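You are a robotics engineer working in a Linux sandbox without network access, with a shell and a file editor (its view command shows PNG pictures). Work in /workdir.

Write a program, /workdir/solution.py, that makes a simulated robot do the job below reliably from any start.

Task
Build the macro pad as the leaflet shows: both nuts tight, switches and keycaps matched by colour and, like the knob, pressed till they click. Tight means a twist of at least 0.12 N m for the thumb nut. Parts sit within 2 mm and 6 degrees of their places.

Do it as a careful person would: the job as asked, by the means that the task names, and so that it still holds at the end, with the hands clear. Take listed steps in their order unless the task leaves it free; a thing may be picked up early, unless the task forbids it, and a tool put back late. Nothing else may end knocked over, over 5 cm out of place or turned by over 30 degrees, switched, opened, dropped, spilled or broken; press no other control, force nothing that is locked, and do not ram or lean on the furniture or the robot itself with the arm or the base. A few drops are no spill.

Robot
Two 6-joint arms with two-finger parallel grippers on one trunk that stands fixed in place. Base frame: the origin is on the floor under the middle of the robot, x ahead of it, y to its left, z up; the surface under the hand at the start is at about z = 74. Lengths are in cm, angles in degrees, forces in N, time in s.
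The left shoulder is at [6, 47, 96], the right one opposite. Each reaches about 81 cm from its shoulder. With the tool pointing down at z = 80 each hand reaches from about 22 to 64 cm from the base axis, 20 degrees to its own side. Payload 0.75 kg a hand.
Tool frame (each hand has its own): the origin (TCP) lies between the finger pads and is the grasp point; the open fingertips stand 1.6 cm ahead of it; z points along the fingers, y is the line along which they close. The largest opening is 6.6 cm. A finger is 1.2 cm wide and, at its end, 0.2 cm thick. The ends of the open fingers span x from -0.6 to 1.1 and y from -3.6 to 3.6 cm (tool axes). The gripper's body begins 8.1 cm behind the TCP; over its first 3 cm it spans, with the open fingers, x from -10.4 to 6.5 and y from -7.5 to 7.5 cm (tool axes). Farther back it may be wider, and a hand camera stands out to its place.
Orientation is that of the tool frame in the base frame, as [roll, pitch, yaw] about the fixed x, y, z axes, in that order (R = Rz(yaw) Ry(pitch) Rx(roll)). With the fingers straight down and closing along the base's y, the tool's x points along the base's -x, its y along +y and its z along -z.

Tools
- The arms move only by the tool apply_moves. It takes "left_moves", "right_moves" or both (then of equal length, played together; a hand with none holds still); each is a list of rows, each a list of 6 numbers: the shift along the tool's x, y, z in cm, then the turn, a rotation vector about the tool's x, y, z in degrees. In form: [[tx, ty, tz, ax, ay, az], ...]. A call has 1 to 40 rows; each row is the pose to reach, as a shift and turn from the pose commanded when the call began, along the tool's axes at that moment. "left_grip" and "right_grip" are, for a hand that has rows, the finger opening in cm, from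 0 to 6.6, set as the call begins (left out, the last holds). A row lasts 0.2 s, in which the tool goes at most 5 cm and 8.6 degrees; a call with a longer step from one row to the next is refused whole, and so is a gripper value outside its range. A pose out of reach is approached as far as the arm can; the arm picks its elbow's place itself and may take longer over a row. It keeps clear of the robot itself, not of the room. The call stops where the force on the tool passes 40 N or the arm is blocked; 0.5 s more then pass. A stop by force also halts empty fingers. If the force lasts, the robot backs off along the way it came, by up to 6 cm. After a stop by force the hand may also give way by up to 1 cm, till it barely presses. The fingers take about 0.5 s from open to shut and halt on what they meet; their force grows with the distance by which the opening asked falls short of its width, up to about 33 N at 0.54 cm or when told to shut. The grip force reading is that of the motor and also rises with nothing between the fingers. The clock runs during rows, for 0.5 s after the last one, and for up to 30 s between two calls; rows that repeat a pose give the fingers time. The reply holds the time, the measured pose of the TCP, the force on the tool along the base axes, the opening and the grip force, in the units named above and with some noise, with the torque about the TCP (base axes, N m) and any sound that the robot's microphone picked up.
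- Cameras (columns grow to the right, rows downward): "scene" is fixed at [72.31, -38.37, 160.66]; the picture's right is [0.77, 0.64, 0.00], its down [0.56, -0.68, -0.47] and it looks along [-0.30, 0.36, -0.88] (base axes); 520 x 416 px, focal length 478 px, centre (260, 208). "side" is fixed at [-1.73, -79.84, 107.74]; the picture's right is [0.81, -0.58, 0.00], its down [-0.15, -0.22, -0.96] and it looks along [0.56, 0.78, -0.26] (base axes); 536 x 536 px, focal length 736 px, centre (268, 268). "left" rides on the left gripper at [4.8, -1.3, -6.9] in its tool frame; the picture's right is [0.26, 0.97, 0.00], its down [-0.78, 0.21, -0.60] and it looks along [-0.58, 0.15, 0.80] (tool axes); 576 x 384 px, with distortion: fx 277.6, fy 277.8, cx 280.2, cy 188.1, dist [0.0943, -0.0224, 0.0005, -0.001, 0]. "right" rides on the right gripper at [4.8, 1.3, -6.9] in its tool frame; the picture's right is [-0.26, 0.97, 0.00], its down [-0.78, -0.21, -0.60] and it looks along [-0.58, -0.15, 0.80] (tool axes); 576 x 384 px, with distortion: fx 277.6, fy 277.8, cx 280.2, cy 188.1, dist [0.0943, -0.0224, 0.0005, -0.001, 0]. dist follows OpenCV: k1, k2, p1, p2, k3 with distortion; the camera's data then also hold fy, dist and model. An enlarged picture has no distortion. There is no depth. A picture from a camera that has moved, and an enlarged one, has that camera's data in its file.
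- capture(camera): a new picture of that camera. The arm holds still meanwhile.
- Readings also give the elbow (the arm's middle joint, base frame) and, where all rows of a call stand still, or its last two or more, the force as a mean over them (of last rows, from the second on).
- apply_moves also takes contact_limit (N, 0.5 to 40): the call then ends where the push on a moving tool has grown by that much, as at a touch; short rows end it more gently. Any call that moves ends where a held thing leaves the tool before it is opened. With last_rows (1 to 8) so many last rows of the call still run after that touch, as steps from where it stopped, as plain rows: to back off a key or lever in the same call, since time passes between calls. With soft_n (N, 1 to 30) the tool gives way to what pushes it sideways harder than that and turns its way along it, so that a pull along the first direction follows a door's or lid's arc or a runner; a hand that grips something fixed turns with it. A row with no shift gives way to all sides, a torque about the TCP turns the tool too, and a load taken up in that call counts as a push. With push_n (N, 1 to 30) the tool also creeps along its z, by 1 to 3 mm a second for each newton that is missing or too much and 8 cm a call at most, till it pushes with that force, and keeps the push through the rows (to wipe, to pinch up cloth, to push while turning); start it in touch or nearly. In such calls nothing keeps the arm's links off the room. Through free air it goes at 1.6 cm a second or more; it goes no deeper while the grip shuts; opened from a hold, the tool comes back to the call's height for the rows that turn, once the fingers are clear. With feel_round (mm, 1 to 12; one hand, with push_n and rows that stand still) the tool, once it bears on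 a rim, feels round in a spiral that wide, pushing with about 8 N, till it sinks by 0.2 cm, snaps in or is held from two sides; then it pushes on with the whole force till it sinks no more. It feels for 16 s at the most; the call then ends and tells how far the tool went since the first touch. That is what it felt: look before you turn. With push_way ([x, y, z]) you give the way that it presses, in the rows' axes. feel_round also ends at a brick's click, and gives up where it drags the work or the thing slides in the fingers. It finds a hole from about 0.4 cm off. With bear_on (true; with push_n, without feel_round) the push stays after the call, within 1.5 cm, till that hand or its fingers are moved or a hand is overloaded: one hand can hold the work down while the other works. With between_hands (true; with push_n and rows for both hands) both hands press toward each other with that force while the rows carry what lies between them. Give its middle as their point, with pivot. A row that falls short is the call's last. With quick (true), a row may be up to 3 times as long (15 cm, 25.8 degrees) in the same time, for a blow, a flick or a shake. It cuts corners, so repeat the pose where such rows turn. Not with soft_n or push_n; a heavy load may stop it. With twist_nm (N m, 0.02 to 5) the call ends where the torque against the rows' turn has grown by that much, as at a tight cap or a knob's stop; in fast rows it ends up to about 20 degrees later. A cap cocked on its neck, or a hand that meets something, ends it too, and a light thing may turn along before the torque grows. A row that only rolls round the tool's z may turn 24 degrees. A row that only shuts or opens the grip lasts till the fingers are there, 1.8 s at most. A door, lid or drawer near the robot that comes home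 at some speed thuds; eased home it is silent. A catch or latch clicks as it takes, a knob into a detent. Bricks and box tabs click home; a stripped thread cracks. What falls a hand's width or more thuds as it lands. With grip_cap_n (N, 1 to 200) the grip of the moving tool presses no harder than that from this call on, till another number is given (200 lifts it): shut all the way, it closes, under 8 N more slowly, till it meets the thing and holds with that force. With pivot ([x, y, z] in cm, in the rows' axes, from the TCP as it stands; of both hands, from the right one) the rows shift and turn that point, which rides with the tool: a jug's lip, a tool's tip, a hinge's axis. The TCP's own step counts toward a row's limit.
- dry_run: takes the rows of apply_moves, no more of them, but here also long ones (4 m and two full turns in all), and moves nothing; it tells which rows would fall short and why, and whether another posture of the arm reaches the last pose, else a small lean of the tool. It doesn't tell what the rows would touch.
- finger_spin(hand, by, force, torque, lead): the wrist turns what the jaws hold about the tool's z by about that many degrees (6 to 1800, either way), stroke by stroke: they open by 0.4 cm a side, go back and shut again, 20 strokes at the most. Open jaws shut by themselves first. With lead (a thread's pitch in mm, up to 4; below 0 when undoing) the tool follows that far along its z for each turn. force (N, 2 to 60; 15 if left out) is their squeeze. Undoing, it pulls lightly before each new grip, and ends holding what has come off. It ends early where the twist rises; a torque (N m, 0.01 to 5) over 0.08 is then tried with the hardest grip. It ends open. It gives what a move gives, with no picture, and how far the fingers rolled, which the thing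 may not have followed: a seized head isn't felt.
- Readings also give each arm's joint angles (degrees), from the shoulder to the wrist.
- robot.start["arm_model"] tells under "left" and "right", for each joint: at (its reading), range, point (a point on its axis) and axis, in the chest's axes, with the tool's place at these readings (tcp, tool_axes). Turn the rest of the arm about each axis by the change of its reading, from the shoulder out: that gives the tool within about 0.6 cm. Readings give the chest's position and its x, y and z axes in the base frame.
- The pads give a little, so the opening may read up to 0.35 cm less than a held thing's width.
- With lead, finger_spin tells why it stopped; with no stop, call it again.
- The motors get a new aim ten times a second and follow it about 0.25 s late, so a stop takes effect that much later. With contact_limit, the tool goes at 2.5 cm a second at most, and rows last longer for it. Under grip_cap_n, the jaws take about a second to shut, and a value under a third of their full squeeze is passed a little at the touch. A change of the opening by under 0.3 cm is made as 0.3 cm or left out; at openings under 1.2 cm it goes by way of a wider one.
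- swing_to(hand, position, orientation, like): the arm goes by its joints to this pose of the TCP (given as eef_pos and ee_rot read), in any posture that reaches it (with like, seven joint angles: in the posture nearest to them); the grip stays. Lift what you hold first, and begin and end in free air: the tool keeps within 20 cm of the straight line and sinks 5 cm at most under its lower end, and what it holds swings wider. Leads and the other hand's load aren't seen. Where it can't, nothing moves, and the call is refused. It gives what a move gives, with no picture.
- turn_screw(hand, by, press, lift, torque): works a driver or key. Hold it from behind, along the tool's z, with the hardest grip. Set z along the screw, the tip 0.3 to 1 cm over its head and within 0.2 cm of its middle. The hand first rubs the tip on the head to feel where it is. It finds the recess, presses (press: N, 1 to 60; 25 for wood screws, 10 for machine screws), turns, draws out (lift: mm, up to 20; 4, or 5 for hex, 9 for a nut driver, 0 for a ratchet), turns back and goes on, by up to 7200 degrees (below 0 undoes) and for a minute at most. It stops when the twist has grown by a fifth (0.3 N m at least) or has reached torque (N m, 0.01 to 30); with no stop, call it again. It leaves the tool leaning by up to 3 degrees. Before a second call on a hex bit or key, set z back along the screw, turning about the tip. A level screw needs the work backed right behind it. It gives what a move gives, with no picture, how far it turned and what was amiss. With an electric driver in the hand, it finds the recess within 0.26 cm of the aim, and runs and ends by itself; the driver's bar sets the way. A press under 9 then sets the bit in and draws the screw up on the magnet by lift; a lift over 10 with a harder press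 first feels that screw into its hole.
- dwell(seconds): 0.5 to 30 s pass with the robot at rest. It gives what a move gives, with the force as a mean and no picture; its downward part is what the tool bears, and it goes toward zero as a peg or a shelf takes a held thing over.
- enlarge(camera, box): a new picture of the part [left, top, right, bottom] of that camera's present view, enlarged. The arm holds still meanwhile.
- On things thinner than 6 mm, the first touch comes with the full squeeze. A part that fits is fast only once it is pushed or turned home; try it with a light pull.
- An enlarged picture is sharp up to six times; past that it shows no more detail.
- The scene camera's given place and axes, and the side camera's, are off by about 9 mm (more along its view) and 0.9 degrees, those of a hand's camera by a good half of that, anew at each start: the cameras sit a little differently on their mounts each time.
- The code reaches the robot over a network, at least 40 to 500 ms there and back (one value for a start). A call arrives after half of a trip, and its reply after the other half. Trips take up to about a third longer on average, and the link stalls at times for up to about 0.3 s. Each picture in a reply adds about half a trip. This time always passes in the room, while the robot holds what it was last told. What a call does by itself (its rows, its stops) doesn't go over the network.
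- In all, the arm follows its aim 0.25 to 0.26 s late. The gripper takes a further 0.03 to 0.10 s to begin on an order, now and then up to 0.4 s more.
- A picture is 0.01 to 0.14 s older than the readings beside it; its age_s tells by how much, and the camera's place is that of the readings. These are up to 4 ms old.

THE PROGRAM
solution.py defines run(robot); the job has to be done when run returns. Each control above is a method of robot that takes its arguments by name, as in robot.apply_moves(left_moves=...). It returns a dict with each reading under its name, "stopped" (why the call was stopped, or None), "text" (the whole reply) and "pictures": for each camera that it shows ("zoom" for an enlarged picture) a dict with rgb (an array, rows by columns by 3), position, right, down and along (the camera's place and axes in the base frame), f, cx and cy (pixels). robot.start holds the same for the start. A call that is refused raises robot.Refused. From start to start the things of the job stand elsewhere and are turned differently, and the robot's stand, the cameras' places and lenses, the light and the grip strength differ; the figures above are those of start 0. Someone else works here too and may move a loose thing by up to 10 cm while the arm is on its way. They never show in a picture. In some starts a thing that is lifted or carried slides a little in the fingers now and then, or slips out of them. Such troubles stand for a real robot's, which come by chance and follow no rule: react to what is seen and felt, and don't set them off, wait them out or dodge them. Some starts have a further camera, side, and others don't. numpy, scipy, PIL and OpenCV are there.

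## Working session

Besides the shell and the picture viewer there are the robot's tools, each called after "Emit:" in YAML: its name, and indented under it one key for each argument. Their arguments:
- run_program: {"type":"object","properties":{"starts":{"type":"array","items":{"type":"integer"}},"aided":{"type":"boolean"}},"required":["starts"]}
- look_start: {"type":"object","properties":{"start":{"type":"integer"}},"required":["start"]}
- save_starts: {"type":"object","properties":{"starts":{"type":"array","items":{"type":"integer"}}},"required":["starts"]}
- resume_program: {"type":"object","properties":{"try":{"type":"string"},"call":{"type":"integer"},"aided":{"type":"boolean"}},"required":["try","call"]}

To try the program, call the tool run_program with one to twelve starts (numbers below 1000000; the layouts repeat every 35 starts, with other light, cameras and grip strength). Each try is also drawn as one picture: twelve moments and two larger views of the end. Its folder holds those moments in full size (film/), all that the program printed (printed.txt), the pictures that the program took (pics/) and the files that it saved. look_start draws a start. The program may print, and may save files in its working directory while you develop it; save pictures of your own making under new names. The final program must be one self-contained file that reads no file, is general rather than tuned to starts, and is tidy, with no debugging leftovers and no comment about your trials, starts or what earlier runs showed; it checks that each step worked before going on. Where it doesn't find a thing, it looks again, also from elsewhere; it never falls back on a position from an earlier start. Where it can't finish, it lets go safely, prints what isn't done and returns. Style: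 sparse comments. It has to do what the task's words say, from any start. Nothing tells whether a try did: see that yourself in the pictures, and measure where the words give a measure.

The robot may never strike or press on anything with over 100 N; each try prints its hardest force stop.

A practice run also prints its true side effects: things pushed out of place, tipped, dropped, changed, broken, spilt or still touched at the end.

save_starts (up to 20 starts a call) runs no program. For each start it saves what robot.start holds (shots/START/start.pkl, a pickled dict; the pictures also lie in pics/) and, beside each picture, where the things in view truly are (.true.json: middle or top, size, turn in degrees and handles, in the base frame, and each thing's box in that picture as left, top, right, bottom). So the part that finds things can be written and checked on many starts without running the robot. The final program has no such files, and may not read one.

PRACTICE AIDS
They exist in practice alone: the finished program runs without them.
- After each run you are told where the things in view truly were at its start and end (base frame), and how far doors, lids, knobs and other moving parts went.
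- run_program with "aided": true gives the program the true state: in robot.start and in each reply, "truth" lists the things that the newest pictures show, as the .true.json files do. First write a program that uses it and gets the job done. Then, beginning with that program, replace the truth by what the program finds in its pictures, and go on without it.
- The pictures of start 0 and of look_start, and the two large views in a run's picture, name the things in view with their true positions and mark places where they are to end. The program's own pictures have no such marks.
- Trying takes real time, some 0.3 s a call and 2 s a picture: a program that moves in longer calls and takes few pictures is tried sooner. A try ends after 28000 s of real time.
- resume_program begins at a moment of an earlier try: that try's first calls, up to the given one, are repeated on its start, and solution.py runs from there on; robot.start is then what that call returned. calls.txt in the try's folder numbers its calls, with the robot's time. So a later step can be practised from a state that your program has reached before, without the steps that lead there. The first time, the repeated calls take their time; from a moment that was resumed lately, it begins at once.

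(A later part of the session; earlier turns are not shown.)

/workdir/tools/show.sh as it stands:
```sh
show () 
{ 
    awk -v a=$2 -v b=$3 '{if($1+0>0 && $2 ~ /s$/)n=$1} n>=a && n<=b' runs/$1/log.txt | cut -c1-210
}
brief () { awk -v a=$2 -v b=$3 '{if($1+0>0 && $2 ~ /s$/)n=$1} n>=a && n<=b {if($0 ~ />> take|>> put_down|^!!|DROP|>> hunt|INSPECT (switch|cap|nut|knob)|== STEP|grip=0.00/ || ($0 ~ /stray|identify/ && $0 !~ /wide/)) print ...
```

Emit:
run_program:
  starts: [180,185,186,190,191,194,197,200,201,202,204,205]

```text
start 180: the program ran to its end; ended at 2484 s after 1682 calls; force stops 0; side effects: none; picture: runs/049_start180/film.png
truly, at the start (base frame, cm): macro pad case middle [44.4, 3.0, 75.6], turned -99.0 degrees; circuit board middle [34.0, 9.4, 75.3], turned -108.0 degrees; switch plate middle [47.7, 29.0, 75.5], turned -77.0 degrees; thumb nut middle [44.3, 14.6, 74.5], turned 47.0 degrees; thumb nut middle [38.6, -8.3, 74.5], turned -85.0 degrees; pad switch middle [26.6, -2.2, 74.8], turned 75.0 degrees; pad switch middle [31.6, -9.3, 74.8], turned -97.0 degrees; pad switch middle [29.0, -14.6, 74.8], turned -56.0 degrees; pad switch middle [41.2, -16.8, 74.8], turned 26.0 degrees; pad switch middle [30.8, -3.6, 74.8], turned 57.0 degrees; pad switch middle [54.7, -8.7, 74.8], turned -115.0 degrees; pad switch middle [35.6, -17.0, 74.8], turned -95.0 degrees; pad keycap middle [36.7, -4.1, 74.6], turned -4.0 degrees; pad keycap middle [47.0, -8.7, 74.6], turned -103.0 degrees; pad keycap middle [41.5, -23.3, 74.6], turned -75.0 degrees; pad keycap middle [48.9, -22.3, 74.6], turned 11.0 degrees
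truly, at the end (base frame, cm): macro pad case middle [42.2, 8.4, 75.6], turned -111.0 degrees; circuit board middle [42.4, 8.3, 76.5], turned -111.0 degrees; switch plate middle [42.2, 8.4, 76.0], turned -111.0 degrees; thumb nut middle [44.5, 14.4, 76.8], turned 41.0 degrees; thumb nut middle [39.9, 2.4, 76.8], turned -84.0 degrees; pad switch middle [42.1, 12.6, 76.6], turned 69.0 degrees; pad switch middle [45.1, 11.4, 76.6], turned 159.0 degrees; pad switch middle [39.3, 5.3, 76.6], turned -111.0 degrees; pad switch middle [41.2, 10.2, 76.6], turned -21.0 degrees; pad switch middle [43.2, 6.6, 76.6], turned -21.0 degrees; pad switch middle [40.2, 7.7, 76.6], turned 159.0 degrees; pad switch middle [44.1, 9.0, 76.6], turned 159.0 degrees; pad keycap middle [36.7, -4.1, 74.6], turned -4.0 degrees; pad keycap middle [43.2, 6.6, 77.5], turned 159.0 degrees; pad keycap middle [41.5, -23.3, 74.6], turned -75.0 degrees; pad keycap middle [45.1, 11.4, 77.5], turned -21.0 degrees
the red cap: the cap does not click home [1237]
the red cap: the cap does not click home [1298]
the red cap: the cap does not click home [1363]
the red cap: the cap does not click home [1428]
the red cap: the cap does not click home [1485]
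the red cap: the cap does not click home [1546]
the red cap: the cap does not click home [1610]
the red cap: the cap does not click home [1677]
FAILED the red cap [1677]
end cpu 76 real 2233 [1682]

start 185: the program ran to its end; ended at 2150 s after 1160 calls; force stops 0; side effects: none; picture: runs/049_start185/film.png
truly, at the start (base frame, cm): macro pad case middle [48.6, 20.9, 75.6], turned -83.0 degrees; circuit board middle [37.1, 43.2, 76.5], turned 30.0 degrees; switch plate middle [46.5, 43.4, 75.5], turned -72.0 degrees; thumb nut middle [36.4, 19.9, 74.5], turned 148.0 degrees; thumb nut middle [31.5, 22.8, 74.5], turned -73.0 degrees; pad switch middle [26.8, 13.5, 74.8], turned -143.0 degrees; pad switch middle [44.6, -8.7, 74.8], turned 147.0 degrees; pad switch middle [40.7, -4.0, 74.8], turned -94.0 degrees; pad switch middle [41.9, -12.8, 74.8], turned -122.0 degrees; pad switch middle [39.5, 6.3, 74.8], turned 128.0 degrees; pad switch middle [32.7, 3.4, 74.8], turned -57.0 degrees; pad switch middle [44.9, 4.6, 74.8], turned -81.0 degrees; pad keycap middle [40.1, 10.6, 74.6], turned -116.0 degrees; pad keycap middle [46.2, 8.7, 74.6], turned -81.0 degrees; pad keycap middle [38.3, 0.2, 74.6], turned -128.0 degrees; pad keycap middle [51.0, -6.5, 74.6], turned -125.0 degrees
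truly, at the end (base frame, cm): macro pad case middle [48.4, 20.9, 75.6], turned -83.0 degrees; circuit board middle [48.7, 20.9, 76.5], turned -83.0 degrees; switch plate middle [48.4, 20.9, 76.0], turned -83.0 degrees; thumb nut middle [49.2, 14.5, 76.8], turned 162.0 degrees; thumb nut middle [47.6, 27.3, 76.8], turned -59.0 degrees; pad switch middle [46.4, 24.5, 76.6], turned -173.0 degrees; pad switch middle [49.5, 24.9, 76.6], turned 97.0 degrees; pad switch middle [47.3, 16.8, 76.6], turned -173.0 degrees; pad switch middle [46.7, 22.0, 76.6], turned -173.0 degrees; pad switch middle [50.2, 19.8, 76.6], turned 97.0 degrees; pad switch middle [47.0, 19.4, 76.6], turned -83.0 degrees; pad switch middle [49.9, 22.4, 76.6], turned -83.0 degrees; pad keycap middle [47.0, 19.4, 77.5], turned -172.0 degrees; pad keycap middle [50.2, 19.8, 77.5], turned -82.0 degrees; pad keycap middle [46.7, 22.0, 77.5], turned -173.0 degrees; pad keycap middle [49.5, 24.9, 77.5], turned -173.0 degrees
end cpu 58 real 2127 [1160]

start 186: the program ran to its end; ended at 2224 s after 1365 calls; force stops 0; side effects: none; picture: runs/049_start186/film.png
truly, at the start (base frame, cm): macro pad case middle [52.4, 13.8, 75.6], turned -162.0 degrees; circuit board middle [45.5, 36.6, 76.1], turned -55.0 degrees; switch plate middle [54.5, 31.6, 75.5], turned -67.0 degrees; thumb nut middle [33.7, 15.8, 74.5], turned 158.0 degrees; thumb nut middle [31.2, 4.8, 74.5], turned 60.0 degrees; pad switch middle [39.6, 4.3, 74.8], turned -177.0 degrees; pad switch middle [40.3, -10.1, 74.8], turned 7.0 degrees; pad switch middle [44.4, -8.9, 74.8], turned -84.0 degrees; pad switch middle [40.6, -28.4, 74.8], turned 169.0 degrees; pad switch middle [54.5, 0.6, 74.8], turned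 -71.0 degrees; pad switch middle [45.9, -3.6, 74.8], turned -115.0 degrees; pad switch middle [48.0, -17.7, 74.8], turned -75.0 degrees; pad keycap middle [48.2, 4.1, 74.6], turned -93.0 degrees; pad keycap middle [59.1, 0.5, 74.6], turned -24.0 degrees; pad keycap middle [45.7, -12.5, 74.6], turned -78.0 degrees; pad keycap middle [55.0, -30.5, 74.6], turned -37.0 degrees
truly, at the end (base frame, cm): macro pad case middle [46.2, 15.1, 75.6], turned -162.0 degrees; circuit board middle [46.3, 14.8, 76.5], turned -162.0 degrees; switch plate middle [46.2, 15.1, 76.0], turned -162.0 degrees; thumb nut middle [40.1, 13.2, 76.8], turned 168.0 degrees; thumb nut middle [52.3, 17.1, 76.8], turned 73.0 degrees; pad switch middle [49.4, 17.8, 76.6], turned -72.0 degrees; pad switch middle [50.4, 14.8, 76.6], turned 108.0 degrees; pad switch middle [42.0, 15.4, 76.6], turned 18.0 degrees; pad switch middle [47.0, 17.0, 76.6], turned -72.0 degrees; pad switch middle [45.5, 13.2, 76.6], turned 18.0 degrees; pad switch middle [44.5, 16.2, 76.6], turned -72.0 degrees; pad switch middle [47.9, 14.0, 76.6], turned 18.0 degrees; pad keycap middle [44.5, 16.2, 77.5], turned -72.0 degrees; pad keycap middle [45.5, 13.2, 77.5], turned 108.0 degrees; pad keycap middle [47.0, 17.0, 77.5], turned 18.0 degrees; pad keycap middle [50.4, 14.8, 77.5], turned 18.0 degrees
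end cpu 62 real 2172 [1365]

start 190: the program ran to its end; ended at 2595 s after 1458 calls; force stops 0; side effects: none; picture: runs/049_start190/film.png
truly, at the start (base frame, cm): macro pad case middle [50.0, 5.6, 75.6], turned -82.0 degrees; circuit board middle [39.5, 2.9, 75.3], turned 72.0 degrees; switch plate middle [49.7, 31.1, 75.5], turned -105.0 degrees; thumb nut middle [41.2, 21.6, 74.5], turned 165.0 degrees; thumb nut middle [33.3, 5.8, 74.5], turned -77.0 degrees; pad switch middle [29.9, 1.4, 74.8], turned 120.0 degrees; pad switch middle [33.7, -5.7, 74.8], turned -96.0 degrees; pad switch middle [38.4, -5.5, 74.8], turned -82.0 degrees; pad switch middle [33.0, -23.7, 74.8], turned 47.0 degrees; pad switch middle [44.1, -10.6, 74.8], turned -164.0 degrees; pad switch middle [59.2, -4.0, 74.8], turned -50.0 degrees; pad switch middle [43.2, -15.8, 74.8], turned -92.0 degrees; pad keycap middle [49.4, -9.0, 74.6], turned -111.0 degrees; pad keycap middle [45.3, -6.8, 74.6], turned -142.0 degrees; pad keycap middle [55.2, -6.0, 74.6], turned -69.0 degrees; pad keycap middle [46.1, -24.3, 74.6], turned -80.0 degrees
truly, at the end (base frame, cm): macro pad case middle [44.2, 10.7, 75.6], turned -113.0 degrees; circuit board middle [44.5, 10.6, 76.5], turned -113.0 degrees; switch plate middle [44.2, 10.7, 76.0], turned -113.0 degrees; thumb nut middle [41.6, 4.8, 76.8], turned 140.0 degrees; thumb nut middle [46.7, 16.6, 76.8], turned -76.0 degrees; pad switch middle [44.3, 14.9, 76.6], turned 67.0 degrees; pad switch middle [47.2, 13.6, 76.6], turned 157.0 degrees; pad switch middle [41.2, 7.7, 76.6], turned -113.0 degrees; pad switch middle [43.3, 12.5, 76.6], turned -23.0 degrees; pad switch middle [45.2, 8.9, 76.6], turned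 157.0 degrees; pad switch middle [42.3, 10.1, 76.6], turned -113.0 degrees; pad switch middle [46.2, 11.2, 76.6], turned -114.0 degrees; pad keycap middle [42.3, 10.1, 77.5], turned 157.0 degrees; pad keycap middle [45.2, 8.9, 77.5], turned 157.0 degrees; pad keycap middle [43.3, 12.5, 77.5], turned -114.0 degrees; pad keycap middle [47.2, 13.6, 77.5], turned -113.0 degrees
end cpu 72 real 2424 [1458]

start 191: the program ran to its end; ended at 2532 s after 1235 calls; force stops 0; side effects: none; picture: runs/049_start191/film.png
truly, at the start (base frame, cm): macro pad case middle [43.8, 11.8, 75.6], turned -72.0 degrees; circuit board middle [37.6, 30.6, 76.3], turned 30.0 degrees; switch plate middle [49.6, 35.2, 75.5], turned -96.0 degrees; thumb nut middle [46.3, 24.4, 74.5], turned 32.0 degrees; thumb nut middle [30.0, 10.1, 74.5], turned -150.0 degrees; pad switch middle [31.9, -0.2, 74.8], turned -49.0 degrees; pad switch middle [37.5, -6.6, 74.8], turned 176.0 degrees; pad switch middle [42.6, -14.6, 74.8], turned 73.0 degrees; pad switch middle [38.2, -20.7, 74.8], turned -99.0 degrees; pad switch middle [40.7, -0.9, 74.8], turned -52.0 degrees; pad switch middle [36.9, -2.6, 74.8], turned -90.0 degrees; pad switch middle [43.3, -9.7, 74.8], turned -103.0 degrees; pad keycap middle [53.1, 12.6, 74.6], turned -134.0 degrees; pad keycap middle [45.3, -1.3, 74.6], turned 4.0 degrees; pad keycap middle [53.3, -9.4, 74.6], turned -123.0 degrees; pad keycap middle [49.3, -2.7, 74.6], turned 26.0 degrees
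truly, at the end (base frame, cm): macro pad case middle [41.7, 14.7, 75.6], turned -64.0 degrees; circuit board middle [42.0, 14.8, 76.5], turned -64.0 degrees; switch plate middle [41.8, 14.6, 76.0], turned -64.0 degrees; thumb nut middle [44.5, 8.9, 76.8], turned 23.0 degrees; thumb nut middle [38.9, 20.4, 76.8], turned -133.0 degrees; pad switch middle [38.6, 17.4, 76.6], turned -64.0 degrees; pad switch middle [41.5, 18.8, 76.6], turned 116.0 degrees; pad switch middle [42.0, 10.4, 76.6], turned 26.0 degrees; pad switch middle [39.7, 15.1, 76.6], turned -154.0 degrees; pad switch middle [43.8, 14.2, 76.6], turned -64.0 degrees; pad switch middle [40.9, 12.8, 76.6], turned -63.0 degrees; pad switch middle [42.6, 16.5, 76.6], turned -154.0 degrees; pad keycap middle [40.9, 12.8, 77.5], turned -64.0 degrees; pad keycap middle [43.8, 14.2, 77.5], turned 26.0 degrees; pad keycap middle [39.7, 15.1, 77.5], turned -154.0 degrees; pad keycap middle [41.5, 18.8, 77.5], turned 26.0 degrees
end cpu 59 real 2412 [1235]

start 194: the program ran to its end; ended at 2085 s after 1253 calls; force stops 0; side effects: none; picture: runs/049_start194/film.png
truly, at the start (base frame, cm): macro pad case middle [47.0, 15.8, 75.6], turned 107.0 degrees; circuit board middle [38.9, 45.9, 75.3], turned 47.0 degrees; switch plate middle [49.6, 33.7, 75.5], turned -116.0 degrees; thumb nut middle [31.2, 8.7, 74.5], turned 171.0 degrees; thumb nut middle [32.6, 12.6, 74.5], turned 104.0 degrees; pad switch middle [37.8, 3.1, 74.8], turned 143.0 degrees; pad switch middle [30.0, 2.8, 74.8], turned -82.0 degrees; pad switch middle [27.6, -9.2, 74.8], turned -61.0 degrees; pad switch middle [48.7, -25.7, 74.8], turned 15.0 degrees; pad switch middle [38.6, 11.4, 74.8], turned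 -84.0 degrees; pad switch middle [33.7, -6.1, 74.8], turned -95.0 degrees; pad switch middle [54.5, -10.1, 74.8], turned -101.0 degrees; pad keycap middle [45.2, 2.4, 74.6], turned 21.0 degrees; pad keycap middle [46.5, -4.3, 74.6], turned -91.0 degrees; pad keycap middle [37.8, -9.9, 74.6], turned -111.0 degrees; pad keycap middle [47.7, -21.6, 74.6], turned 110.0 degrees
truly, at the end (base frame, cm): macro pad case middle [41.9, 16.5, 75.6], turned 130.0 degrees; circuit board middle [41.7, 16.2, 76.5], turned 130.0 degrees; switch plate middle [41.9, 16.4, 76.0], turned 130.0 degrees; thumb nut middle [37.7, 21.3, 76.8], turned 171.0 degrees; thumb nut middle [46.0, 11.6, 76.8], turned 100.0 degrees; pad switch middle [45.6, 14.5, 76.6], turned 130.0 degrees; pad switch middle [43.2, 12.4, 76.6], turned -49.0 degrees; pad switch middle [40.5, 20.4, 76.6], turned -50.0 degrees; pad switch middle [43.9, 16.5, 76.6], turned 40.0 degrees; pad switch middle [39.8, 16.4, 76.6], turned -50.0 degrees; pad switch middle [42.2, 18.4, 76.6], turned -139.0 degrees; pad switch middle [41.5, 14.4, 76.6], turned -50.0 degrees; pad keycap middle [42.2, 18.4, 77.5], turned 41.0 degrees; pad keycap middle [39.8, 16.4, 77.5], turned -50.0 degrees; pad keycap middle [43.9, 16.5, 77.5], turned -140.0 degrees; pad keycap middle [43.2, 12.4, 77.5], turned 131.0 degrees
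the board: the fingers do not get down beside the part [94]
end cpu 59 real 2046 [1253]

start 197: the program ran to its end; ended at 2364 s after 1438 calls; force stops 0; side effects: none; picture: runs/049_start197/film.png
truly, at the start (base frame, cm): macro pad case middle [46.6, 11.1, 75.6], turned -87.0 degrees; circuit board middle [29.5, 30.4, 76.0], turned 70.0 degrees; switch plate middle [45.0, 31.0, 75.5], turned -77.0 degrees; thumb nut middle [31.7, 10.7, 74.5], turned -26.0 degrees; thumb nut middle [40.3, 7.8, 74.5], turned 179.0 degrees; pad switch middle [30.6, 3.2, 74.8], turned -42.0 degrees; pad switch middle [22.7, -4.2, 74.8], turned 62.0 degrees; pad switch middle [36.3, -24.1, 74.8], turned 134.0 degrees; pad switch middle [27.4, -19.8, 74.8], turned 40.0 degrees; pad switch middle [52.8, 7.1, 74.8], turned -170.0 degrees; pad switch middle [45.7, -0.3, 74.8], turned -93.0 degrees; pad switch middle [33.8, -11.1, 74.8], turned -60.0 degrees; pad keycap middle [40.1, -5.1, 74.6], turned -179.0 degrees; pad keycap middle [47.6, -5.6, 74.6], turned -83.0 degrees; pad keycap middle [42.4, -9.0, 74.6], turned -136.0 degrees; pad keycap middle [43.2, -19.2, 74.6], turned -91.0 degrees
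truly, at the end (base frame, cm): macro pad case middle [43.5, 10.8, 75.6], turned -111.0 degrees; circuit board middle [43.8, 10.7, 76.5], turned -111.0 degrees; switch plate middle [43.6, 10.7, 76.0], turned -111.0 degrees; thumb nut middle [45.8, 16.8, 76.8], turned 3.0 degrees; thumb nut middle [41.3, 4.8, 76.8], turned 173.0 degrees; pad switch middle [43.4, 15.0, 76.6], turned -111.0 degrees; pad switch middle [46.4, 13.8, 76.6], turned -20.0 degrees; pad switch middle [40.7, 7.7, 76.6], turned 69.0 degrees; pad switch middle [42.5, 12.5, 76.6], turned -21.0 degrees; pad switch middle [44.6, 9.0, 76.6], turned 70.0 degrees; pad switch middle [41.6, 10.1, 76.6], turned 160.0 degrees; pad switch middle [45.5, 11.4, 76.6], turned -111.0 degrees; pad keycap middle [41.6, 10.1, 77.5], turned 70.0 degrees; pad keycap middle [44.6, 9.0, 77.5], turned -111.0 degrees; pad keycap middle [42.5, 12.5, 77.5], turned 159.0 degrees; pad keycap middle [46.4, 13.8, 77.5], turned -111.0 degrees
nut 2: stopped in row 3 (left hand): the held thing left the tool; the commanded pose is now the  [406]
end cpu 62 real 2239 [1438]

start 200: the program ran to its end; ended at 2284 s after 1246 calls; force stops 0; side effects: none; picture: runs/049_start200/film.png
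truly, at the start (base frame, cm): macro pad case middle [50.1, 16.1, 75.6], turned -77.0 degrees; circuit board middle [29.2, 28.4, 75.3], turned 116.0 degrees; switch plate middle [48.3, 34.7, 75.5], turned -103.0 degrees; thumb nut middle [26.7, 13.7, 74.5], turned -167.0 degrees; thumb nut middle [38.2, -0.4, 74.5], turned -59.0 degrees; pad switch middle [38.8, 6.2, 74.8], turned 116.0 degrees; pad switch middle [26.3, 9.4, 74.8], turned -73.0 degrees; pad switch middle [39.2, -11.0, 74.8], turned -124.0 degrees; pad switch middle [37.8, -16.4, 74.8], turned -48.0 degrees; pad switch middle [31.5, 11.1, 74.8], turned -122.0 degrees; pad switch middle [39.3, -4.2, 74.8], turned -123.0 degrees; pad switch middle [31.4, 0.6, 74.8], turned -97.0 degrees; pad keycap middle [43.7, -0.2, 74.6], turned -78.0 degrees; pad keycap middle [43.3, -4.1, 74.6], turned -78.0 degrees; pad keycap middle [46.0, -14.8, 74.6], turned 151.0 degrees; pad keycap middle [46.4, -20.7, 74.6], turned -70.0 degrees
truly, at the end (base frame, cm): macro pad case middle [46.2, 16.3, 75.6], turned -106.0 degrees; circuit board middle [46.5, 16.2, 76.5], turned -106.0 degrees; switch plate middle [46.2, 16.3, 76.0], turned -106.0 degrees; thumb nut middle [44.5, 10.2, 76.8], turned -159.0 degrees; thumb nut middle [48.0, 22.5, 76.8], turned -45.0 degrees; pad switch middle [45.8, 20.5, 76.6], turned 74.0 degrees; pad switch middle [48.9, 19.6, 76.6], turned -106.0 degrees; pad switch middle [43.6, 13.0, 76.6], turned 164.0 degrees; pad switch middle [45.1, 18.0, 76.6], turned -106.0 degrees; pad switch middle [47.4, 14.6, 76.6], turned 163.0 degrees; pad switch middle [44.3, 15.5, 76.6], turned 164.0 degrees; pad switch middle [48.1, 17.1, 76.6], turned -106.0 degrees; pad keycap middle [44.3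, 15.5, 77.5], turned -106.0 degrees; pad keycap middle [47.4, 14.6, 77.5], turned -107.0 degrees; pad keycap middle [45.1, 18.0, 77.5], turned 74.0 degrees; pad keycap middle [48.9, 19.6, 77.5], turned -106.0 degrees
end cpu 62 real 2200 [1246]

start 201: the program ran to its end; ended at 2487 s after 1229 calls; force stops 0; side effects: none; picture: runs/049_start201/film.png
truly, at the start (base frame, cm): macro pad case middle [54.4, 10.3, 75.6], turned 117.0 degrees; circuit board middle [37.2, 30.9, 75.5], turned -160.0 degrees; switch plate middle [54.5, 30.6, 75.5], turned -92.0 degrees; thumb nut middle [36.2, 10.2, 74.5], turned -164.0 degrees; thumb nut middle [35.1, 14.4, 74.5], turned 139.0 degrees; pad switch middle [37.5, 2.6, 74.8], turned 108.0 degrees; pad switch middle [37.2, -1.6, 74.8], turned -125.0 degrees; pad switch middle [29.5, -2.6, 74.8], turned -18.0 degrees; pad switch middle [36.6, -13.4, 74.8], turned -129.0 degrees; pad switch middle [42.5, -2.3, 74.8], turned -98.0 degrees; pad switch middle [59.8, -4.8, 74.8], turned 78.0 degrees; pad switch middle [44.4, -7.0, 74.8], turned -125.0 degrees; pad keycap middle [44.2, 4.1, 74.6], turned -75.0 degrees; pad keycap middle [45.7, -11.4, 74.6], turned -83.0 degrees; pad keycap middle [50.5, -12.0, 74.6], turned -124.0 degrees; pad keycap middle [52.9, -27.2, 74.6], turned -84.0 degrees
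truly, at the end (base frame, cm): macro pad case middle [43.8, 16.0, 75.6], turned 143.0 degrees; circuit board middle [43.7, 15.7, 76.5], turned 143.0 degrees; switch plate middle [43.9, 16.0, 76.0], turned 142.0 degrees; thumb nut middle [38.7, 19.9, 76.8], turned -163.0 degrees; thumb nut middle [48.9, 12.1, 76.8], turned 147.0 degrees; pad switch middle [47.9, 14.9, 76.6], turned 143.0 degrees; pad switch middle [46.0, 12.3, 76.6], turned -128.0 degrees; pad switch middle [41.7, 19.6, 76.6], turned -38.0 degrees; pad switch middle [45.9, 16.5, 76.6], turned -128.0 degrees; pad switch middle [41.9, 15.5, 76.6], turned -128.0 degrees; pad switch middle [43.8, 18.1, 76.6], turned 53.0 degrees; pad switch middle [43.9, 13.9, 76.6], turned -128.0 degrees; pad keycap middle [43.8, 18.1, 77.5], turned -38.0 degrees; pad keycap middle [41.9, 15.5, 77.5], turned -38.0 degrees; pad keycap middle [45.9, 16.5, 77.5], turned -127.0 degrees; pad keycap middle [46.0, 12.3, 77.5], turned -38.0 degrees
end cpu 59 real 2287 [1229]

start 202: the program ran to its end; ended at 2232 s after 1342 calls; force stops 0; side effects: none; picture: runs/049_start202/film.png
truly, at the start (base frame, cm): macro pad case middle [49.3, 4.9, 75.6], turned 123.0 degrees; circuit board middle [33.5, 4.4, 76.0], turned 122.0 degrees; switch plate middle [45.2, 25.4, 75.5], turned -89.0 degrees; thumb nut middle [34.3, 1.2, 74.5], turned -130.0 degrees; thumb nut middle [32.5, -5.5, 74.5], turned -60.0 degrees; pad switch middle [38.8, -6.3, 74.8], turned -99.0 degrees; pad switch middle [37.2, -19.5, 74.8], turned 48.0 degrees; pad switch middle [32.1, -20.5, 74.8], turned 99.0 degrees; pad switch middle [24.2, -22.5, 74.8], turned 174.0 degrees; pad switch middle [48.2, -10.7, 74.8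], turned -117.0 degrees; pad switch middle [32.2, -11.7, 74.8], turned 157.0 degrees; pad switch middle [33.8, -15.3, 74.8], turned -171.0 degrees; pad keycap middle [44.6, -6.7, 74.6], turned 28.0 degrees; pad keycap middle [42.1, -12.6, 74.6], turned -78.0 degrees; pad keycap middle [45.2, -18.6, 74.6], turned -129.0 degrees; pad keycap middle [51.8, -26.3, 74.6], turned -111.0 degrees
truly, at the end (base frame, cm): macro pad case middle [36.4, 8.4, 75.6], turned 158.0 degrees; circuit board middle [36.3, 8.1, 76.5], turned 159.0 degrees; switch plate middle [36.4, 8.4, 76.0], turned 158.0 degrees; thumb nut middle [42.3, 6.0, 76.8], turned -133.0 degrees; thumb nut middle [30.4, 10.7, 76.8], turned -57.0 degrees; pad switch middle [40.6, 8.5, 76.6], turned -112.0 degrees; pad switch middle [39.4, 5.5, 76.6], turned 68.0 degrees; pad switch middle [33.4, 11.4, 76.6], turned 159.0 degrees; pad switch middle [38.2, 9.4, 76.6], turned -112.0 degrees; pad switch middle [34.6, 7.4, 76.6], turned -112.0 degrees; pad switch middle [35.8, 10.4, 76.6], turned 159.0 degrees; pad switch middle [37.0, 6.5, 76.6], turned -112.0 degrees; pad keycap middle [35.8, 10.4, 77.5], turned 68.0 degrees; pad keycap middle [34.6, 7.4, 77.5], turned -22.0 degrees; pad keycap middle [38.2, 9.4, 77.5], turned -112.0 degrees; pad keycap middle [39.4, 5.5, 77.5], turned -22.0 degrees
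end cpu 72 real 2120 [1342]

start 204: the program ran to its end; ended at 2028 s after 1243 calls; force stops 0; side effects: none; picture: runs/049_start204/film.png
truly, at the start (base frame, cm): macro pad case middle [44.3, 18.6, 75.6], turned -174.0 degrees; circuit board middle [37.9, 37.1, 76.0], turned -29.0 degrees; switch plate middle [55.1, 36.4, 75.5], turned -75.0 degrees; thumb nut middle [47.4, 6.7, 74.5], turned -101.0 degrees; thumb nut middle [43.4, 5.7, 74.5], turned 103.0 degrees; pad switch middle [51.8, 10.6, 74.8], turned 109.0 degrees; pad switch middle [42.0, -3.1, 74.8], turned -146.0 degrees; pad switch middle [35.2, 1.4, 74.8], turned 172.0 degrees; pad switch middle [27.2, -5.8, 74.8], turned -170.0 degrees; pad switch middle [46.1, 2.0, 74.8], turned -122.0 degrees; pad switch middle [42.4, -7.0, 74.8], turned -36.0 degrees; pad switch middle [42.1, -14.1, 74.8], turned -68.0 degrees; pad keycap middle [54.1, 2.6, 74.6], turned -139.0 degrees; pad keycap middle [58.3, 9.5, 74.6], turned -86.0 degrees; pad keycap middle [45.8, -16.5, 74.6], turned 21.0 degrees; pad keycap middle [52.5, -20.2, 74.6], turned 54.0 degrees
truly, at the end (base frame, cm): macro pad case middle [44.0, 19.0, 75.6], turned -176.0 degrees; circuit board middle [44.1, 18.7, 76.5], turned -176.0 degrees; switch plate middle [44.0, 19.0, 76.0], turned -176.0 degrees; thumb nut middle [37.7, 18.5, 76.8], turned -116.0 degrees; thumb nut middle [50.4, 19.5, 76.8], turned 112.0 degrees; pad switch middle [47.8, 20.9, 76.6], turned -176.0 degrees; pad switch middle [48.0, 17.7, 76.6], turned 4.0 degrees; pad switch middle [40.0, 20.3, 76.6], turned -86.0 degrees; pad switch middle [45.2, 20.7, 76.6], turned -86.0 degrees; pad switch middle [42.9, 17.3, 76.6],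 turned -86.0 degrees; pad switch middle [42.6, 20.5, 76.6], turned 4.0 degrees; pad switch middle [45.5, 17.5, 76.6], turned 4.0 degrees; pad keycap middle [42.6, 20.5, 77.5], turned -86.0 degrees; pad keycap middle [42.9, 17.3, 77.5], turned -86.0 degrees; pad keycap middle [45.2, 20.7, 77.5], turned 94.0 degrees; pad keycap middle [48.0, 17.7, 77.5], turned 95.0 degrees
end cpu 56 real 2008 [1243]

start 205: the program ran to its end; ended at 2609 s after 1616 calls; force stops 0; side effects: none; picture: runs/049_start205/film.png
truly, at the start (base frame, cm): macro pad case middle [49.0, 23.7, 75.6], turned -105.0 degrees; circuit board middle [36.5, 15.0, 75.3], turned -46.0 degrees; switch plate middle [48.9, 45.5, 75.5], turned -94.0 degrees; thumb nut middle [30.8, 32.1, 74.5], turned -31.0 degrees; thumb nut middle [32.8, 25.2, 74.5], turned 179.0 degrees; pad switch middle [24.5, 17.6, 74.8], turned 67.0 degrees; pad switch middle [22.5, 11.6, 74.8], turned 27.0 degrees; pad switch middle [51.6, -2.1, 74.8], turned -51.0 degrees; pad switch middle [28.7, 1.5, 74.8], turned -108.0 degrees; pad switch middle [45.4, 8.6, 74.8], turned -94.0 degrees; pad switch middle [45.3, 12.4, 74.8], turned -109.0 degrees; pad switch middle [43.8, -1.4, 74.8], turned 159.0 degrees; pad keycap middle [41.6, 5.1, 74.6], turned -75.0 degrees; pad keycap middle [46.6, 4.6, 74.6], turned -64.0 degrees; pad keycap middle [36.1, -5.5, 74.6], turned 178.0 degrees; pad keycap middle [38.6, -11.7, 74.6], turned -130.0 degrees
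truly, at the end (base frame, cm): macro pad case middle [48.2, 23.9, 75.6], turned -96.0 degrees; circuit board middle [48.5, 23.8, 76.5], turned -96.0 degrees; switch plate middle [48.2, 23.8, 76.0], turned -95.0 degrees; thumb nut middle [48.8, 30.3, 76.8], turned -56.0 degrees; thumb nut middle [47.6, 17.5, 76.8], turned -179.0 degrees; pad switch middle [47.0, 27.9, 76.6], turned 175.0 degrees; pad switch middle [50.2, 27.6, 76.6], turned 85.0 degrees; pad switch middle [46.3, 20.1, 76.6], turned -95.0 degrees; pad switch middle [46.8, 25.3, 76.6], turned 175.0 degrees; pad switch middle [49.7, 22.4, 76.6], turned 175.0 degrees; pad switch middle [46.5, 22.7, 76.6], turned 175.0 degrees; pad switch middle [49.9, 25.0, 76.6], turned 85.0 degrees; pad keycap middle [46.5, 22.7, 77.5], turned -96.0 degrees; pad keycap middle [49.7, 22.4, 77.5], turned 175.0 degrees; pad keycap middle [46.8, 25.3, 77.5], turned 84.0 degrees; pad keycap middle [50.2, 27.6, 77.5], turned 174.0 degrees
the plate: the plate does not enter its place [189]
the yellow switch: the yellow switch does not enter its place [559]
the orange switch: the orange switch does not enter its place [745]
the green switch: stopped in row 10 (left hand): the held thing left the tool; the commanded pose is now the [1084]
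the green switch: stopped in row 12 (left hand): the held thing left the tool; the commanded pose is now the [1105]
end cpu 79 real 2603 [1616]
```

```bash
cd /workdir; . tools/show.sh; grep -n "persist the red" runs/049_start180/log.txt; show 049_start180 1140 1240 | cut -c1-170
```

```text
931:>> persist the red switch  switch red  [1074]
1688:>> persist the red cap  cap red  [1779]
1140 1822s r apply 11r -> [49.23, -22.1, 75.71] F[0.9, 1.4, 1.5] Tz-0.05 w3.14 g0.1 
1141 1823s r apply 2r -> [49.19, -22.14, 75.52] F[-4.6, -3.4, 3.1] Tz0.01 w3.14 g0.1 
      sink -0.04 [ 0.19 -0.07  0.04] [-0.21 -0.44  0.34]
1142 1825s r apply 3r grip=0.00 -> [49.29, -22.09, 75.53] F[-2.9, -2.0, 3.6] Tz0.08 w1.72 g30.7 
1143 1826s r apply 5r -> [49.16, -22.11, 78.27] F[-1.3, -0.8, -3.1] Tz0.04 w1.72 g29.9 
<< take True
>> put_down  [1791]
1144 1830s r apply 16r -> [30.54, 1.66, 78.67] F[-2.5, -7.3, 1.4] Tz-0.04 w1.72 g29.4 
1145 1830s r enlar camera=right box=[204, 92, 353, 191] 
      fit cap 0.85 254 [ 0.01  0.01  0.1   0.15  0.67 -0.3 ] 
1146 1832s r apply 6r -> [30.48, 1.71, 75.97] F[1.1, 2.2, 0.7] Tz-0.01 w1.72 g30.0 
1147 1833s r apply 2r -> [30.44, 1.64, 75.83] F[-2.2, -3.9, 0.9] Tz0.02 w1.72 g29.5 
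1148 1834s r apply 2r -> [30.44, 1.64, 75.73] F[-0.8, -3.0, 1.0] Tz0.01 w1.72 g30.0 
1149 1835s r apply 2r -> [30.44, 1.65, 75.68] F[-1.2, -2.0, 1.5] Tz-0.02 w1.72 g30.4 
1150 1836s r apply 2r -> [30.44, 1.64, 75.55] F[-1.3, -2.5, 1.0] Tz-0.04 w1.72 g29.9 
1151 1837s r apply 2r -> [30.47, 1.69, 75.52] F[-0.9, -1.5, 1.6] Tz0.05 w1.72 g30.1 
1152 1838s r apply 2r -> [30.47, 1.65, 75.44] F[-2.2, -1.7, 3.7] Tz0.02 w1.72 g30.1 
1153 1839s r apply 2r -> [30.47, 1.65, 75.43] F[-2.7, -3.2, 4.8] Tz-0.02 w1.72 g29.9 
1154 1840s r apply 2r -> [30.47, 1.65, 75.43] F[-1.3, -2.5, 3.7] Tz0.0 w1.72 g30.4 
1155 1841s r apply 2r -> [30.48, 1.65, 75.44] F[-1.4, -3.4, 5.4] Tz0.02 w1.72 g30.8 
1156 1842s r apply 2r -> [30.48, 1.66, 75.44] F[-2.7, -6.2, 6.2] Tz0.0 w1.72 g30.1 
      sink 0.1 [ 0.04 -0.01 -0.1 ] [ 0.05  0.04 -0.04]
1157 1843s r apply 1r -> [30.43, 1.59, 75.43] F[-0.9, -1.9, -1.2] Tz-0.01 w1.72 g30.3 
1158 1844s r apply 2r grip=3.07 -> [30.5, 1.66, 75.43] F[2.5, 5.1, -1.0] Tz0.01 w3.14 g0.0 
1159 1846s r apply 7r -> [30.38, 1.51, 78.79] F[0.8, 0.7, -3.5] Tz-0.03 w3.14 g0.1 
<< put_down 
>> take red cap way(left a270 l0 sl0 p1 o3.1 c0.4 None) [1808]
1160 1852s r apply 28r -> [26.17, -41.03, 98.41] F[3.1, 2.0, 1.6] Tz0.05 w3.14 g0.0 
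1161 1858s l apply 27r grip=3.13 -> [29.85, 0.42, 80.29] F[-2.0, 3.2, 1.0] Tz-0.03 w2.97 g0.1 
1162 1858s l enlar camera=left box=[190, 35, 363, 150] 
      identify cap 0.82 204 [-0.09 -0.16  0.02  0.12  0.6  64.12] [ 0.85 -0.02]
      stray red cap 0.82 [29.9   1.84 74.59] tilt 1 
1163 1862s l apply 11r -> [29.91, 0.17, 76.28] F[-0.5, -0.1, 2.2] Tz-0.04 w2.97 g0.2 
1164 1863s l apply 2r -> [29.87, 0.27, 76.11] F[-2.5, 5.0, 1.0] Tz-0.03 w2.97 g0.1 
1165 1864s l apply 2r -> [29.85, 0.33, 75.91] F[-2.4, 3.9, 1.2] Tz-0.02 w2.97 g0.1 
1166 1865s l apply 2r -> [29.83, 0.38, 75.69] F[-2.6, 6.2, 0.6] Tz0.0 w2.97 g0.0 
      sink -0.08 [ 0.08 -0.06  0.08] [ 0.24 -0.38 -0.02]
1167 1866s l apply 3r grip=0.00 -> [29.85, 0.36, 75.7] F[-3.1, 4.6, 1.3] Tz0.02 w1.72 g29.9 
1168 1868s l apply 5r -> [29.84, 0.39, 78.4] F[-1.0, -0.1, -3.9] Tz0.0 w1.72 g29.9 
<< take True
>> offer  [1821]
1169 1873s l apply 24r -> [44.79, 10.31, 82.07] F[-5.7, 4.1, 0.5] Tz0.05 w1.72 g29.7 
1170 1873s l enlar camera=left box=[194, 85, 346, 187] 
      fit cap 0.76 267 [-0.04 -0.02  0.04 -0.15  0.59  0.19] 
1171 1873s l enlar camera=left box=[137, 0, 409, 182] 
      search pad 0.72 1017 [ 0.08 -0.02  0.03  0.04 -0.34 -0.11] 
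      fit pad 0.72 1697 [ 0.   -0.    0.   -0.01 -0.03 -0.  ] 
      EMPTY cap 0.62 [-0.03 -0.01  0.15 -6.2   0.47 -0.84]
1172 1876s l apply 6r -> [44.84, 10.12, 79.66] F[0.0, -1.4, 2.2] Tz0.01 w1.72 g30.1 
1173 1877s l apply 2r -> [44.83, 10.3, 79.33] F[-0.1, 0.1, 2.4] Tz-0.05 w1.72 g29.7 
1174 1878s l apply 2r -> [44.69, 10.39, 79.09] F[-2.3, 2.0, 2.2] Tz0.03 w1.72 g29.7 
1175 1879s l apply 2r -> [44.81, 10.34, 78.94] F[0.0, 0.7, 2.1] Tz0.02 w1.72 g30.5 
1176 1880s l apply 2r -> [44.82, 10.35, 78.84] F[-1.7, 1.6, 4.3] Tz0.02 w1.72 g30.2 
1177 1881s l apply 2r -> [44.83, 10.35, 78.84] F[-1.7, 2.0, 6.2] Tz0.0 w1.72 g29.9 
      sink 0.22 [-0.05 -0.02 -0.22] [-0.1  -0.35 -0.13]
<< offer 
1178 1882s l apply 4r -> [44.83, 10.35, 78.82] F[-1.5, 1.9, 10.4] Tz0.03 w1.72 g29.9 
1179 1884s l apply 4r -> [44.81, 10.37, 78.69] F[-1.9, 1.7, 13.5] Tz-0.02 w1.72 g29.4 heard: snap
1180 1885s l apply 2r grip=2.67 -> [44.61, 10.52, 77.92] F[0.1, -0.7, 7.8] Tz0.03 w2.71 g0.1 
1181 1886s l apply 1r -> [44.58, 10.61, 77.99] F[-0.8, 1.3, -1.7] Tz-0.01 w2.71 g0.1 
1182 1888s l apply 7r -> [44.85, 10.4, 82.08] F[2.1, -1.6, -1.9] Tz0.04 w2.71 g0.0 
1183 1890s l apply 6r grip=3.00 -> [44.74, 10.27, 83.52] F[0.9, 1.1, -3.6] Tz-0.04 w3.04 g0.1 
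1184 1890s l enlar camera=left box=[157, 6, 392, 163] 
      search pad 0.71 1211 [-0.05  0.    0.    0.03 -0.2   0.13] 
      fit pad 0.71 2010 [ 0.    0.    0.    0.   -0.05 -0.  ] 
   INSPECT cap 0.66 [-0.04  0.01  0.27  0.21 -0.42  0.35] clicked
   INSPECT stem 0.02 [-0.   -0.   -0.3   0.45 -0.4   0.11] clicked
>> press  [1849]
1185 1892s l apply 6r grip=0.65 -> [44.95, 10.18, 81.46] F[0.2, -0.9, 1.2] Tz-0.01 w0.63 g0.0 
1186 1893s l apply 2r -> [44.83, 10.25, 81.11] F[1.3, -0.3, 1.3] Tz-0.03 w0.63 g0.0 
1187 1894s l apply 2r -> [44.82, 10.4, 80.89] F[0.7, -1.2, 2.0] Tz-0.04 w0.63 g0.0 
1188 1895s l apply 2r -> [44.79, 10.44, 80.77] F[-0.1, -0.3, 1.7] Tz-0.05 w0.63 g0.1 
1189 1896s l apply 2r -> [44.74, 10.41, 80.64] F[0.6, -0.7, 1.8] Tz0.01 w0.63 g0.0 
1190 1897s l apply 2r -> [44.77, 10.34, 80.6] F[0.9, -0.2, 1.6] Tz0.02 w0.63 g0.0 
1191 1898s l apply 2r -> [44.73, 10.35, 80.35] F[0.2, -0.2, 2.0] Tz0.05 w0.63 g0.1 
1192 1899s l apply 2r -> [44.66, 10.43, 79.99] F[-2.1, 2.3, 1.1] Tz-0.04 w0.63 g0.0 
1193 1900s l apply 2r -> [44.63, 10.46, 79.77] F[-4.7, 4.8, 3.8] Tz-0.04 w0.63 g0.1 
      sink -0.0 [ 0.16 -0.11  0.  ] [-0.42 -0.22  0.08]
1194 1901s l apply 1r -> [44.54, 10.55, 79.8] F[-2.3, 3.1, -0.7] Tz0.01 w0.63 g0.0 
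1195 1903s l apply 5r -> [44.67, 10.4, 81.25] F[-0.3, -0.3, -3.4] Tz0.04 w0.63 g0.0 
<< press 
1196 1904s l apply 6r grip=3.00 -> [44.72, 10.4, 83.13] F[0.3, -1.0, -3.5] Tz0.02 w3.04 g0.0 
1197 1904s l enlar camera=left box=[156, 9, 396, 169] 
      search pad 0.71 1179 [ 0.01  0.02  0.03  0.06 -0.17 -0.05] 
      fit pad 0.71 1951 [ 0.   -0.    0.   -0.01 -0.04 -0.  ] 
   INSPECT cap 0.66 [-0.04  0.    0.23  0.15 -0.23  0.29] clicked
   INSPECT stem 0.02 [-0.   -0.   -0.3   0.06 -0.43  0.01] clicked
>> press  [1859]
1198 1907s l apply 6r grip=0.65 -> [44.89, 10.22, 81.23] F[0.3, -1.4, 2.4] Tz-0.01 w0.66 g0.0 
1199 1908s l apply 2r -> [44.89, 10.25, 80.97] F[0.5, -0.3, 2.3] Tz-0.01 w0.66 g0.0 
1200 1909s l apply 2r -> [44.86, 10.23, 80.92] F[1.0, -0.5, 1.4] Tz0.03 w0.66 g0.0 
1201 1910s l apply 2r -> [44.77, 10.34, 80.91] F[0.4, 0.0, 0.1] Tz0.01 w0.66 g0.2 
1202 1911s l apply 2r -> [44.76, 10.41, 80.61] F[-1.2, 0.4, 1.3] Tz0.03 w0.66 g0.0 
1203 1912s l apply 2r -> [44.78, 10.39, 80.43] F[-1.6, 0.8, 0.8] Tz0.05 w0.66 g0.0 
1204 1913s l apply 2r -> [44.77, 10.4, 80.22] F[-1.3, 0.2, 1.3] Tz-0.03 w0.66 g0.1 
1205 1914s l apply 2r -> [44.82, 10.34, 80.05] F[0.4, -0.5, 2.0] Tz-0.02 w0.66 g0.1 
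1206 1915s l apply 2r -> [44.87, 10.29, 79.99] F[1.2, -1.2, 2.5] Tz0.01 w0.66 g0.0 
1207 1916s l apply 2r -> [44.86, 10.32, 79.82] F[0.9, -0.8, 1.6] Tz0.0 w0.66 g0.1 
      sink 0.07 [-0.08  0.03 -0.07] [ 0.12 -0.05 -0.03]
1208 1917s l apply 1r -> [44.78, 10.38, 79.82] F[-3.2, 2.3, -0.6] Tz0.03 w0.66 g0.1 
1209 1918s l apply 5r -> [44.68, 10.48, 81.16] F[0.4, 0.4, -2.7] Tz0.02 w0.66 g0.0 
<< press 
1210 1920s l apply 6r grip=3.00 -> [44.69, 10.42, 83.12] F[-0.5, -0.2, -3.8] Tz0.06 w2.97 g0.1 
1211 1920s l enlar camera=left box=[156, 10, 396, 169] 
      search pad 0.71 1170 [ 0.   -0.    0.03 -0.   -0.18  0.04] 
      fit pad 0.71 1933 [ 0.    0.    0.    0.02 -0.05 -0.  ] 
   INSPECT cap 0.67 [-0.04 -0.    0.22  0.06 -0.09  0.24] clicked
   INSPECT stem 0.02 [-0.    0.   -0.04 -0.33 -0.16 -0.14] clicked
>> press  [1869]
1212 1923s l apply 6r grip=0.65 -> [44.86, 10.25, 81.16] F[0.0, -0.8, 1.5] Tz0.02 w0.73 g0.1 
1213 1924s l apply 2r -> [44.83, 10.27, 80.89] F[1.1, -0.9, 2.0] Tz0.01 w0.73 g0.0 
1214 1925s l apply 2r -> [44.81, 10.34, 80.89] F[0.6, 0.8, -0.7] Tz-0.03 w0.73 g0.0 
1215 1926s l apply 2r -> [44.77, 10.35, 80.76] F[0.2, -0.2, 1.8] Tz-0.04 w0.73 g0.2 
1216 1927s l apply 2r -> [44.7, 10.41, 80.52] F[-0.7, 1.3, 0.9] Tz0.03 w0.73 g0.0 
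1217 1928s l apply 2r -> [44.79, 10.31, 80.49] F[0.7, -0.2, 2.1] Tz0.01 w0.73 g0.0 
1218 1928s l apply 2r -> [44.78, 10.31, 80.33] F[-0.5, 0.1, 1.0] Tz-0.04 w0.73 g0.0 
1219 1930s l apply 2r -> [44.83, 10.33, 80.21] F[0.5, -0.2, 1.9] Tz0.01 w0.73 g0.1 
1220 1931s l apply 2r -> [44.83, 10.3, 80.06] F[0.0, -1.0, 1.1] Tz0.0 w0.73 g0.1 
1221 1932s l apply 2r -> [44.81, 10.32, 79.92] F[0.2, -1.2, 0.8] Tz0.01 w0.73 g0.1 
1222 1933s l apply 2r -> [44.81, 10.31, 79.78] F[0.9, -0.5, 3.2] Tz0.03 w0.73 g0.1 
      sink 0.04 [-0.03  0.04 -0.04] [-0.03  0.02 -0.02]
1223 1934s l apply 1r -> [44.72, 10.43, 79.8] F[-3.6, 2.9, 0.2] Tz-0.02 w0.73 g0.0 
1224 1935s l apply 5r -> [44.78, 10.44, 81.13] F[0.8, 0.4, -2.3] Tz-0.01 w0.73 g0.0 
<< press 
1225 1937s l apply 6r grip=3.00 -> [44.93, 10.29, 83.51] F[3.0, -3.8, -2.6] Tz0.03 w3.04 g0.0 
1226 1937s l enlar camera=left box=[152, 5, 387, 162] 
      search pad 0.72 1195 [-0.01  0.02  0.01  0.04 -0.21  0.  ] 
      fit pad 0.72 1991 [ 0.    0.    0.    0.01 -0.07  0.01] 
   INSPECT cap 0.63 [-0.05  0.01  0.27  0.21 -0.34  0.43] clicked
   INSPECT stem 0.03 [-0.    0.   -0.22 -0.68 -0.48 -0.05] clicked
>> press  [1880]
1227 1939s l apply 6r grip=0.65 -> [44.9, 10.27, 81.24] F[0.5, -1.0, 1.8] Tz0.0 w0.66 g0.1 
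1228 1940s l apply 2r -> [44.85, 10.29, 80.87] F[0.5, -0.2, 1.7] Tz0.01 w0.66 g0.0 
1229 1941s l apply 2r -> [44.78, 10.37, 80.85] F[-0.8, 1.6, -0.5] Tz-0.04 w0.66 g0.1 
1230 1942s l apply 2r -> [44.75, 10.4, 80.67] F[-1.8, 1.6, 1.2] Tz0.02 w0.66 g0.0 
1231 1943s l apply 2r -> [44.72, 10.44, 80.41] F[-0.9, 1.4, 0.7] Tz-0.02 w0.66 g0.1 
1232 1944s l apply 2r -> [44.75, 10.41, 80.24] F[-1.5, 1.5, 1.4] Tz-0.02 w0.66 g0.1 
1233 1945s l apply 2r -> [44.76, 10.36, 80.1] F[0.1, 1.7, 1.7] Tz-0.02 w0.66 g0.0 
1234 1946s l apply 2r -> [44.75, 10.39, 79.91] F[-1.1, 1.5, 1.9] Tz0.01 w0.66 g0.1 
1235 1947s l apply 2r -> [44.72, 10.42, 79.8] F[-2.7, 2.7, 0.6] Tz0.0 w0.66 g0.0 
      sink 0.02 [ 0.08 -0.06 -0.02] [-0.28 -0.12 -0.01]
1236 1948s l apply 1r -> [44.65, 10.51, 79.78] F[-2.1, 2.2, 0.3] Tz0.02 w0.66 g0.0 
1237 1950s l apply 5r -> [44.69, 10.52, 81.21] F[-0.4, -0.2, -3.2] Tz0.03 w0.66 g0.0 
<< press 
!! the red cap: the cap does not click home
>> recover [1888]
1238 1951s l apply 1r -> [44.72, 10.47, 81.22] F[2.3, -2.5, -0.8] Tz0.02 w0.66 g0.1 
1239 1952s l apply 2r grip=2.60 -> [44.74, 10.5, 81.22] F[1.7, -2.5, -0.4] Tz-0.01 w2.57 g0.0 
1240 1953s l apply 5r -> [44.66, 10.56, 82.86] F[-0.1, -0.4, -3.0] Tz0.01 w2.57 g0.0 
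<< recover 
```

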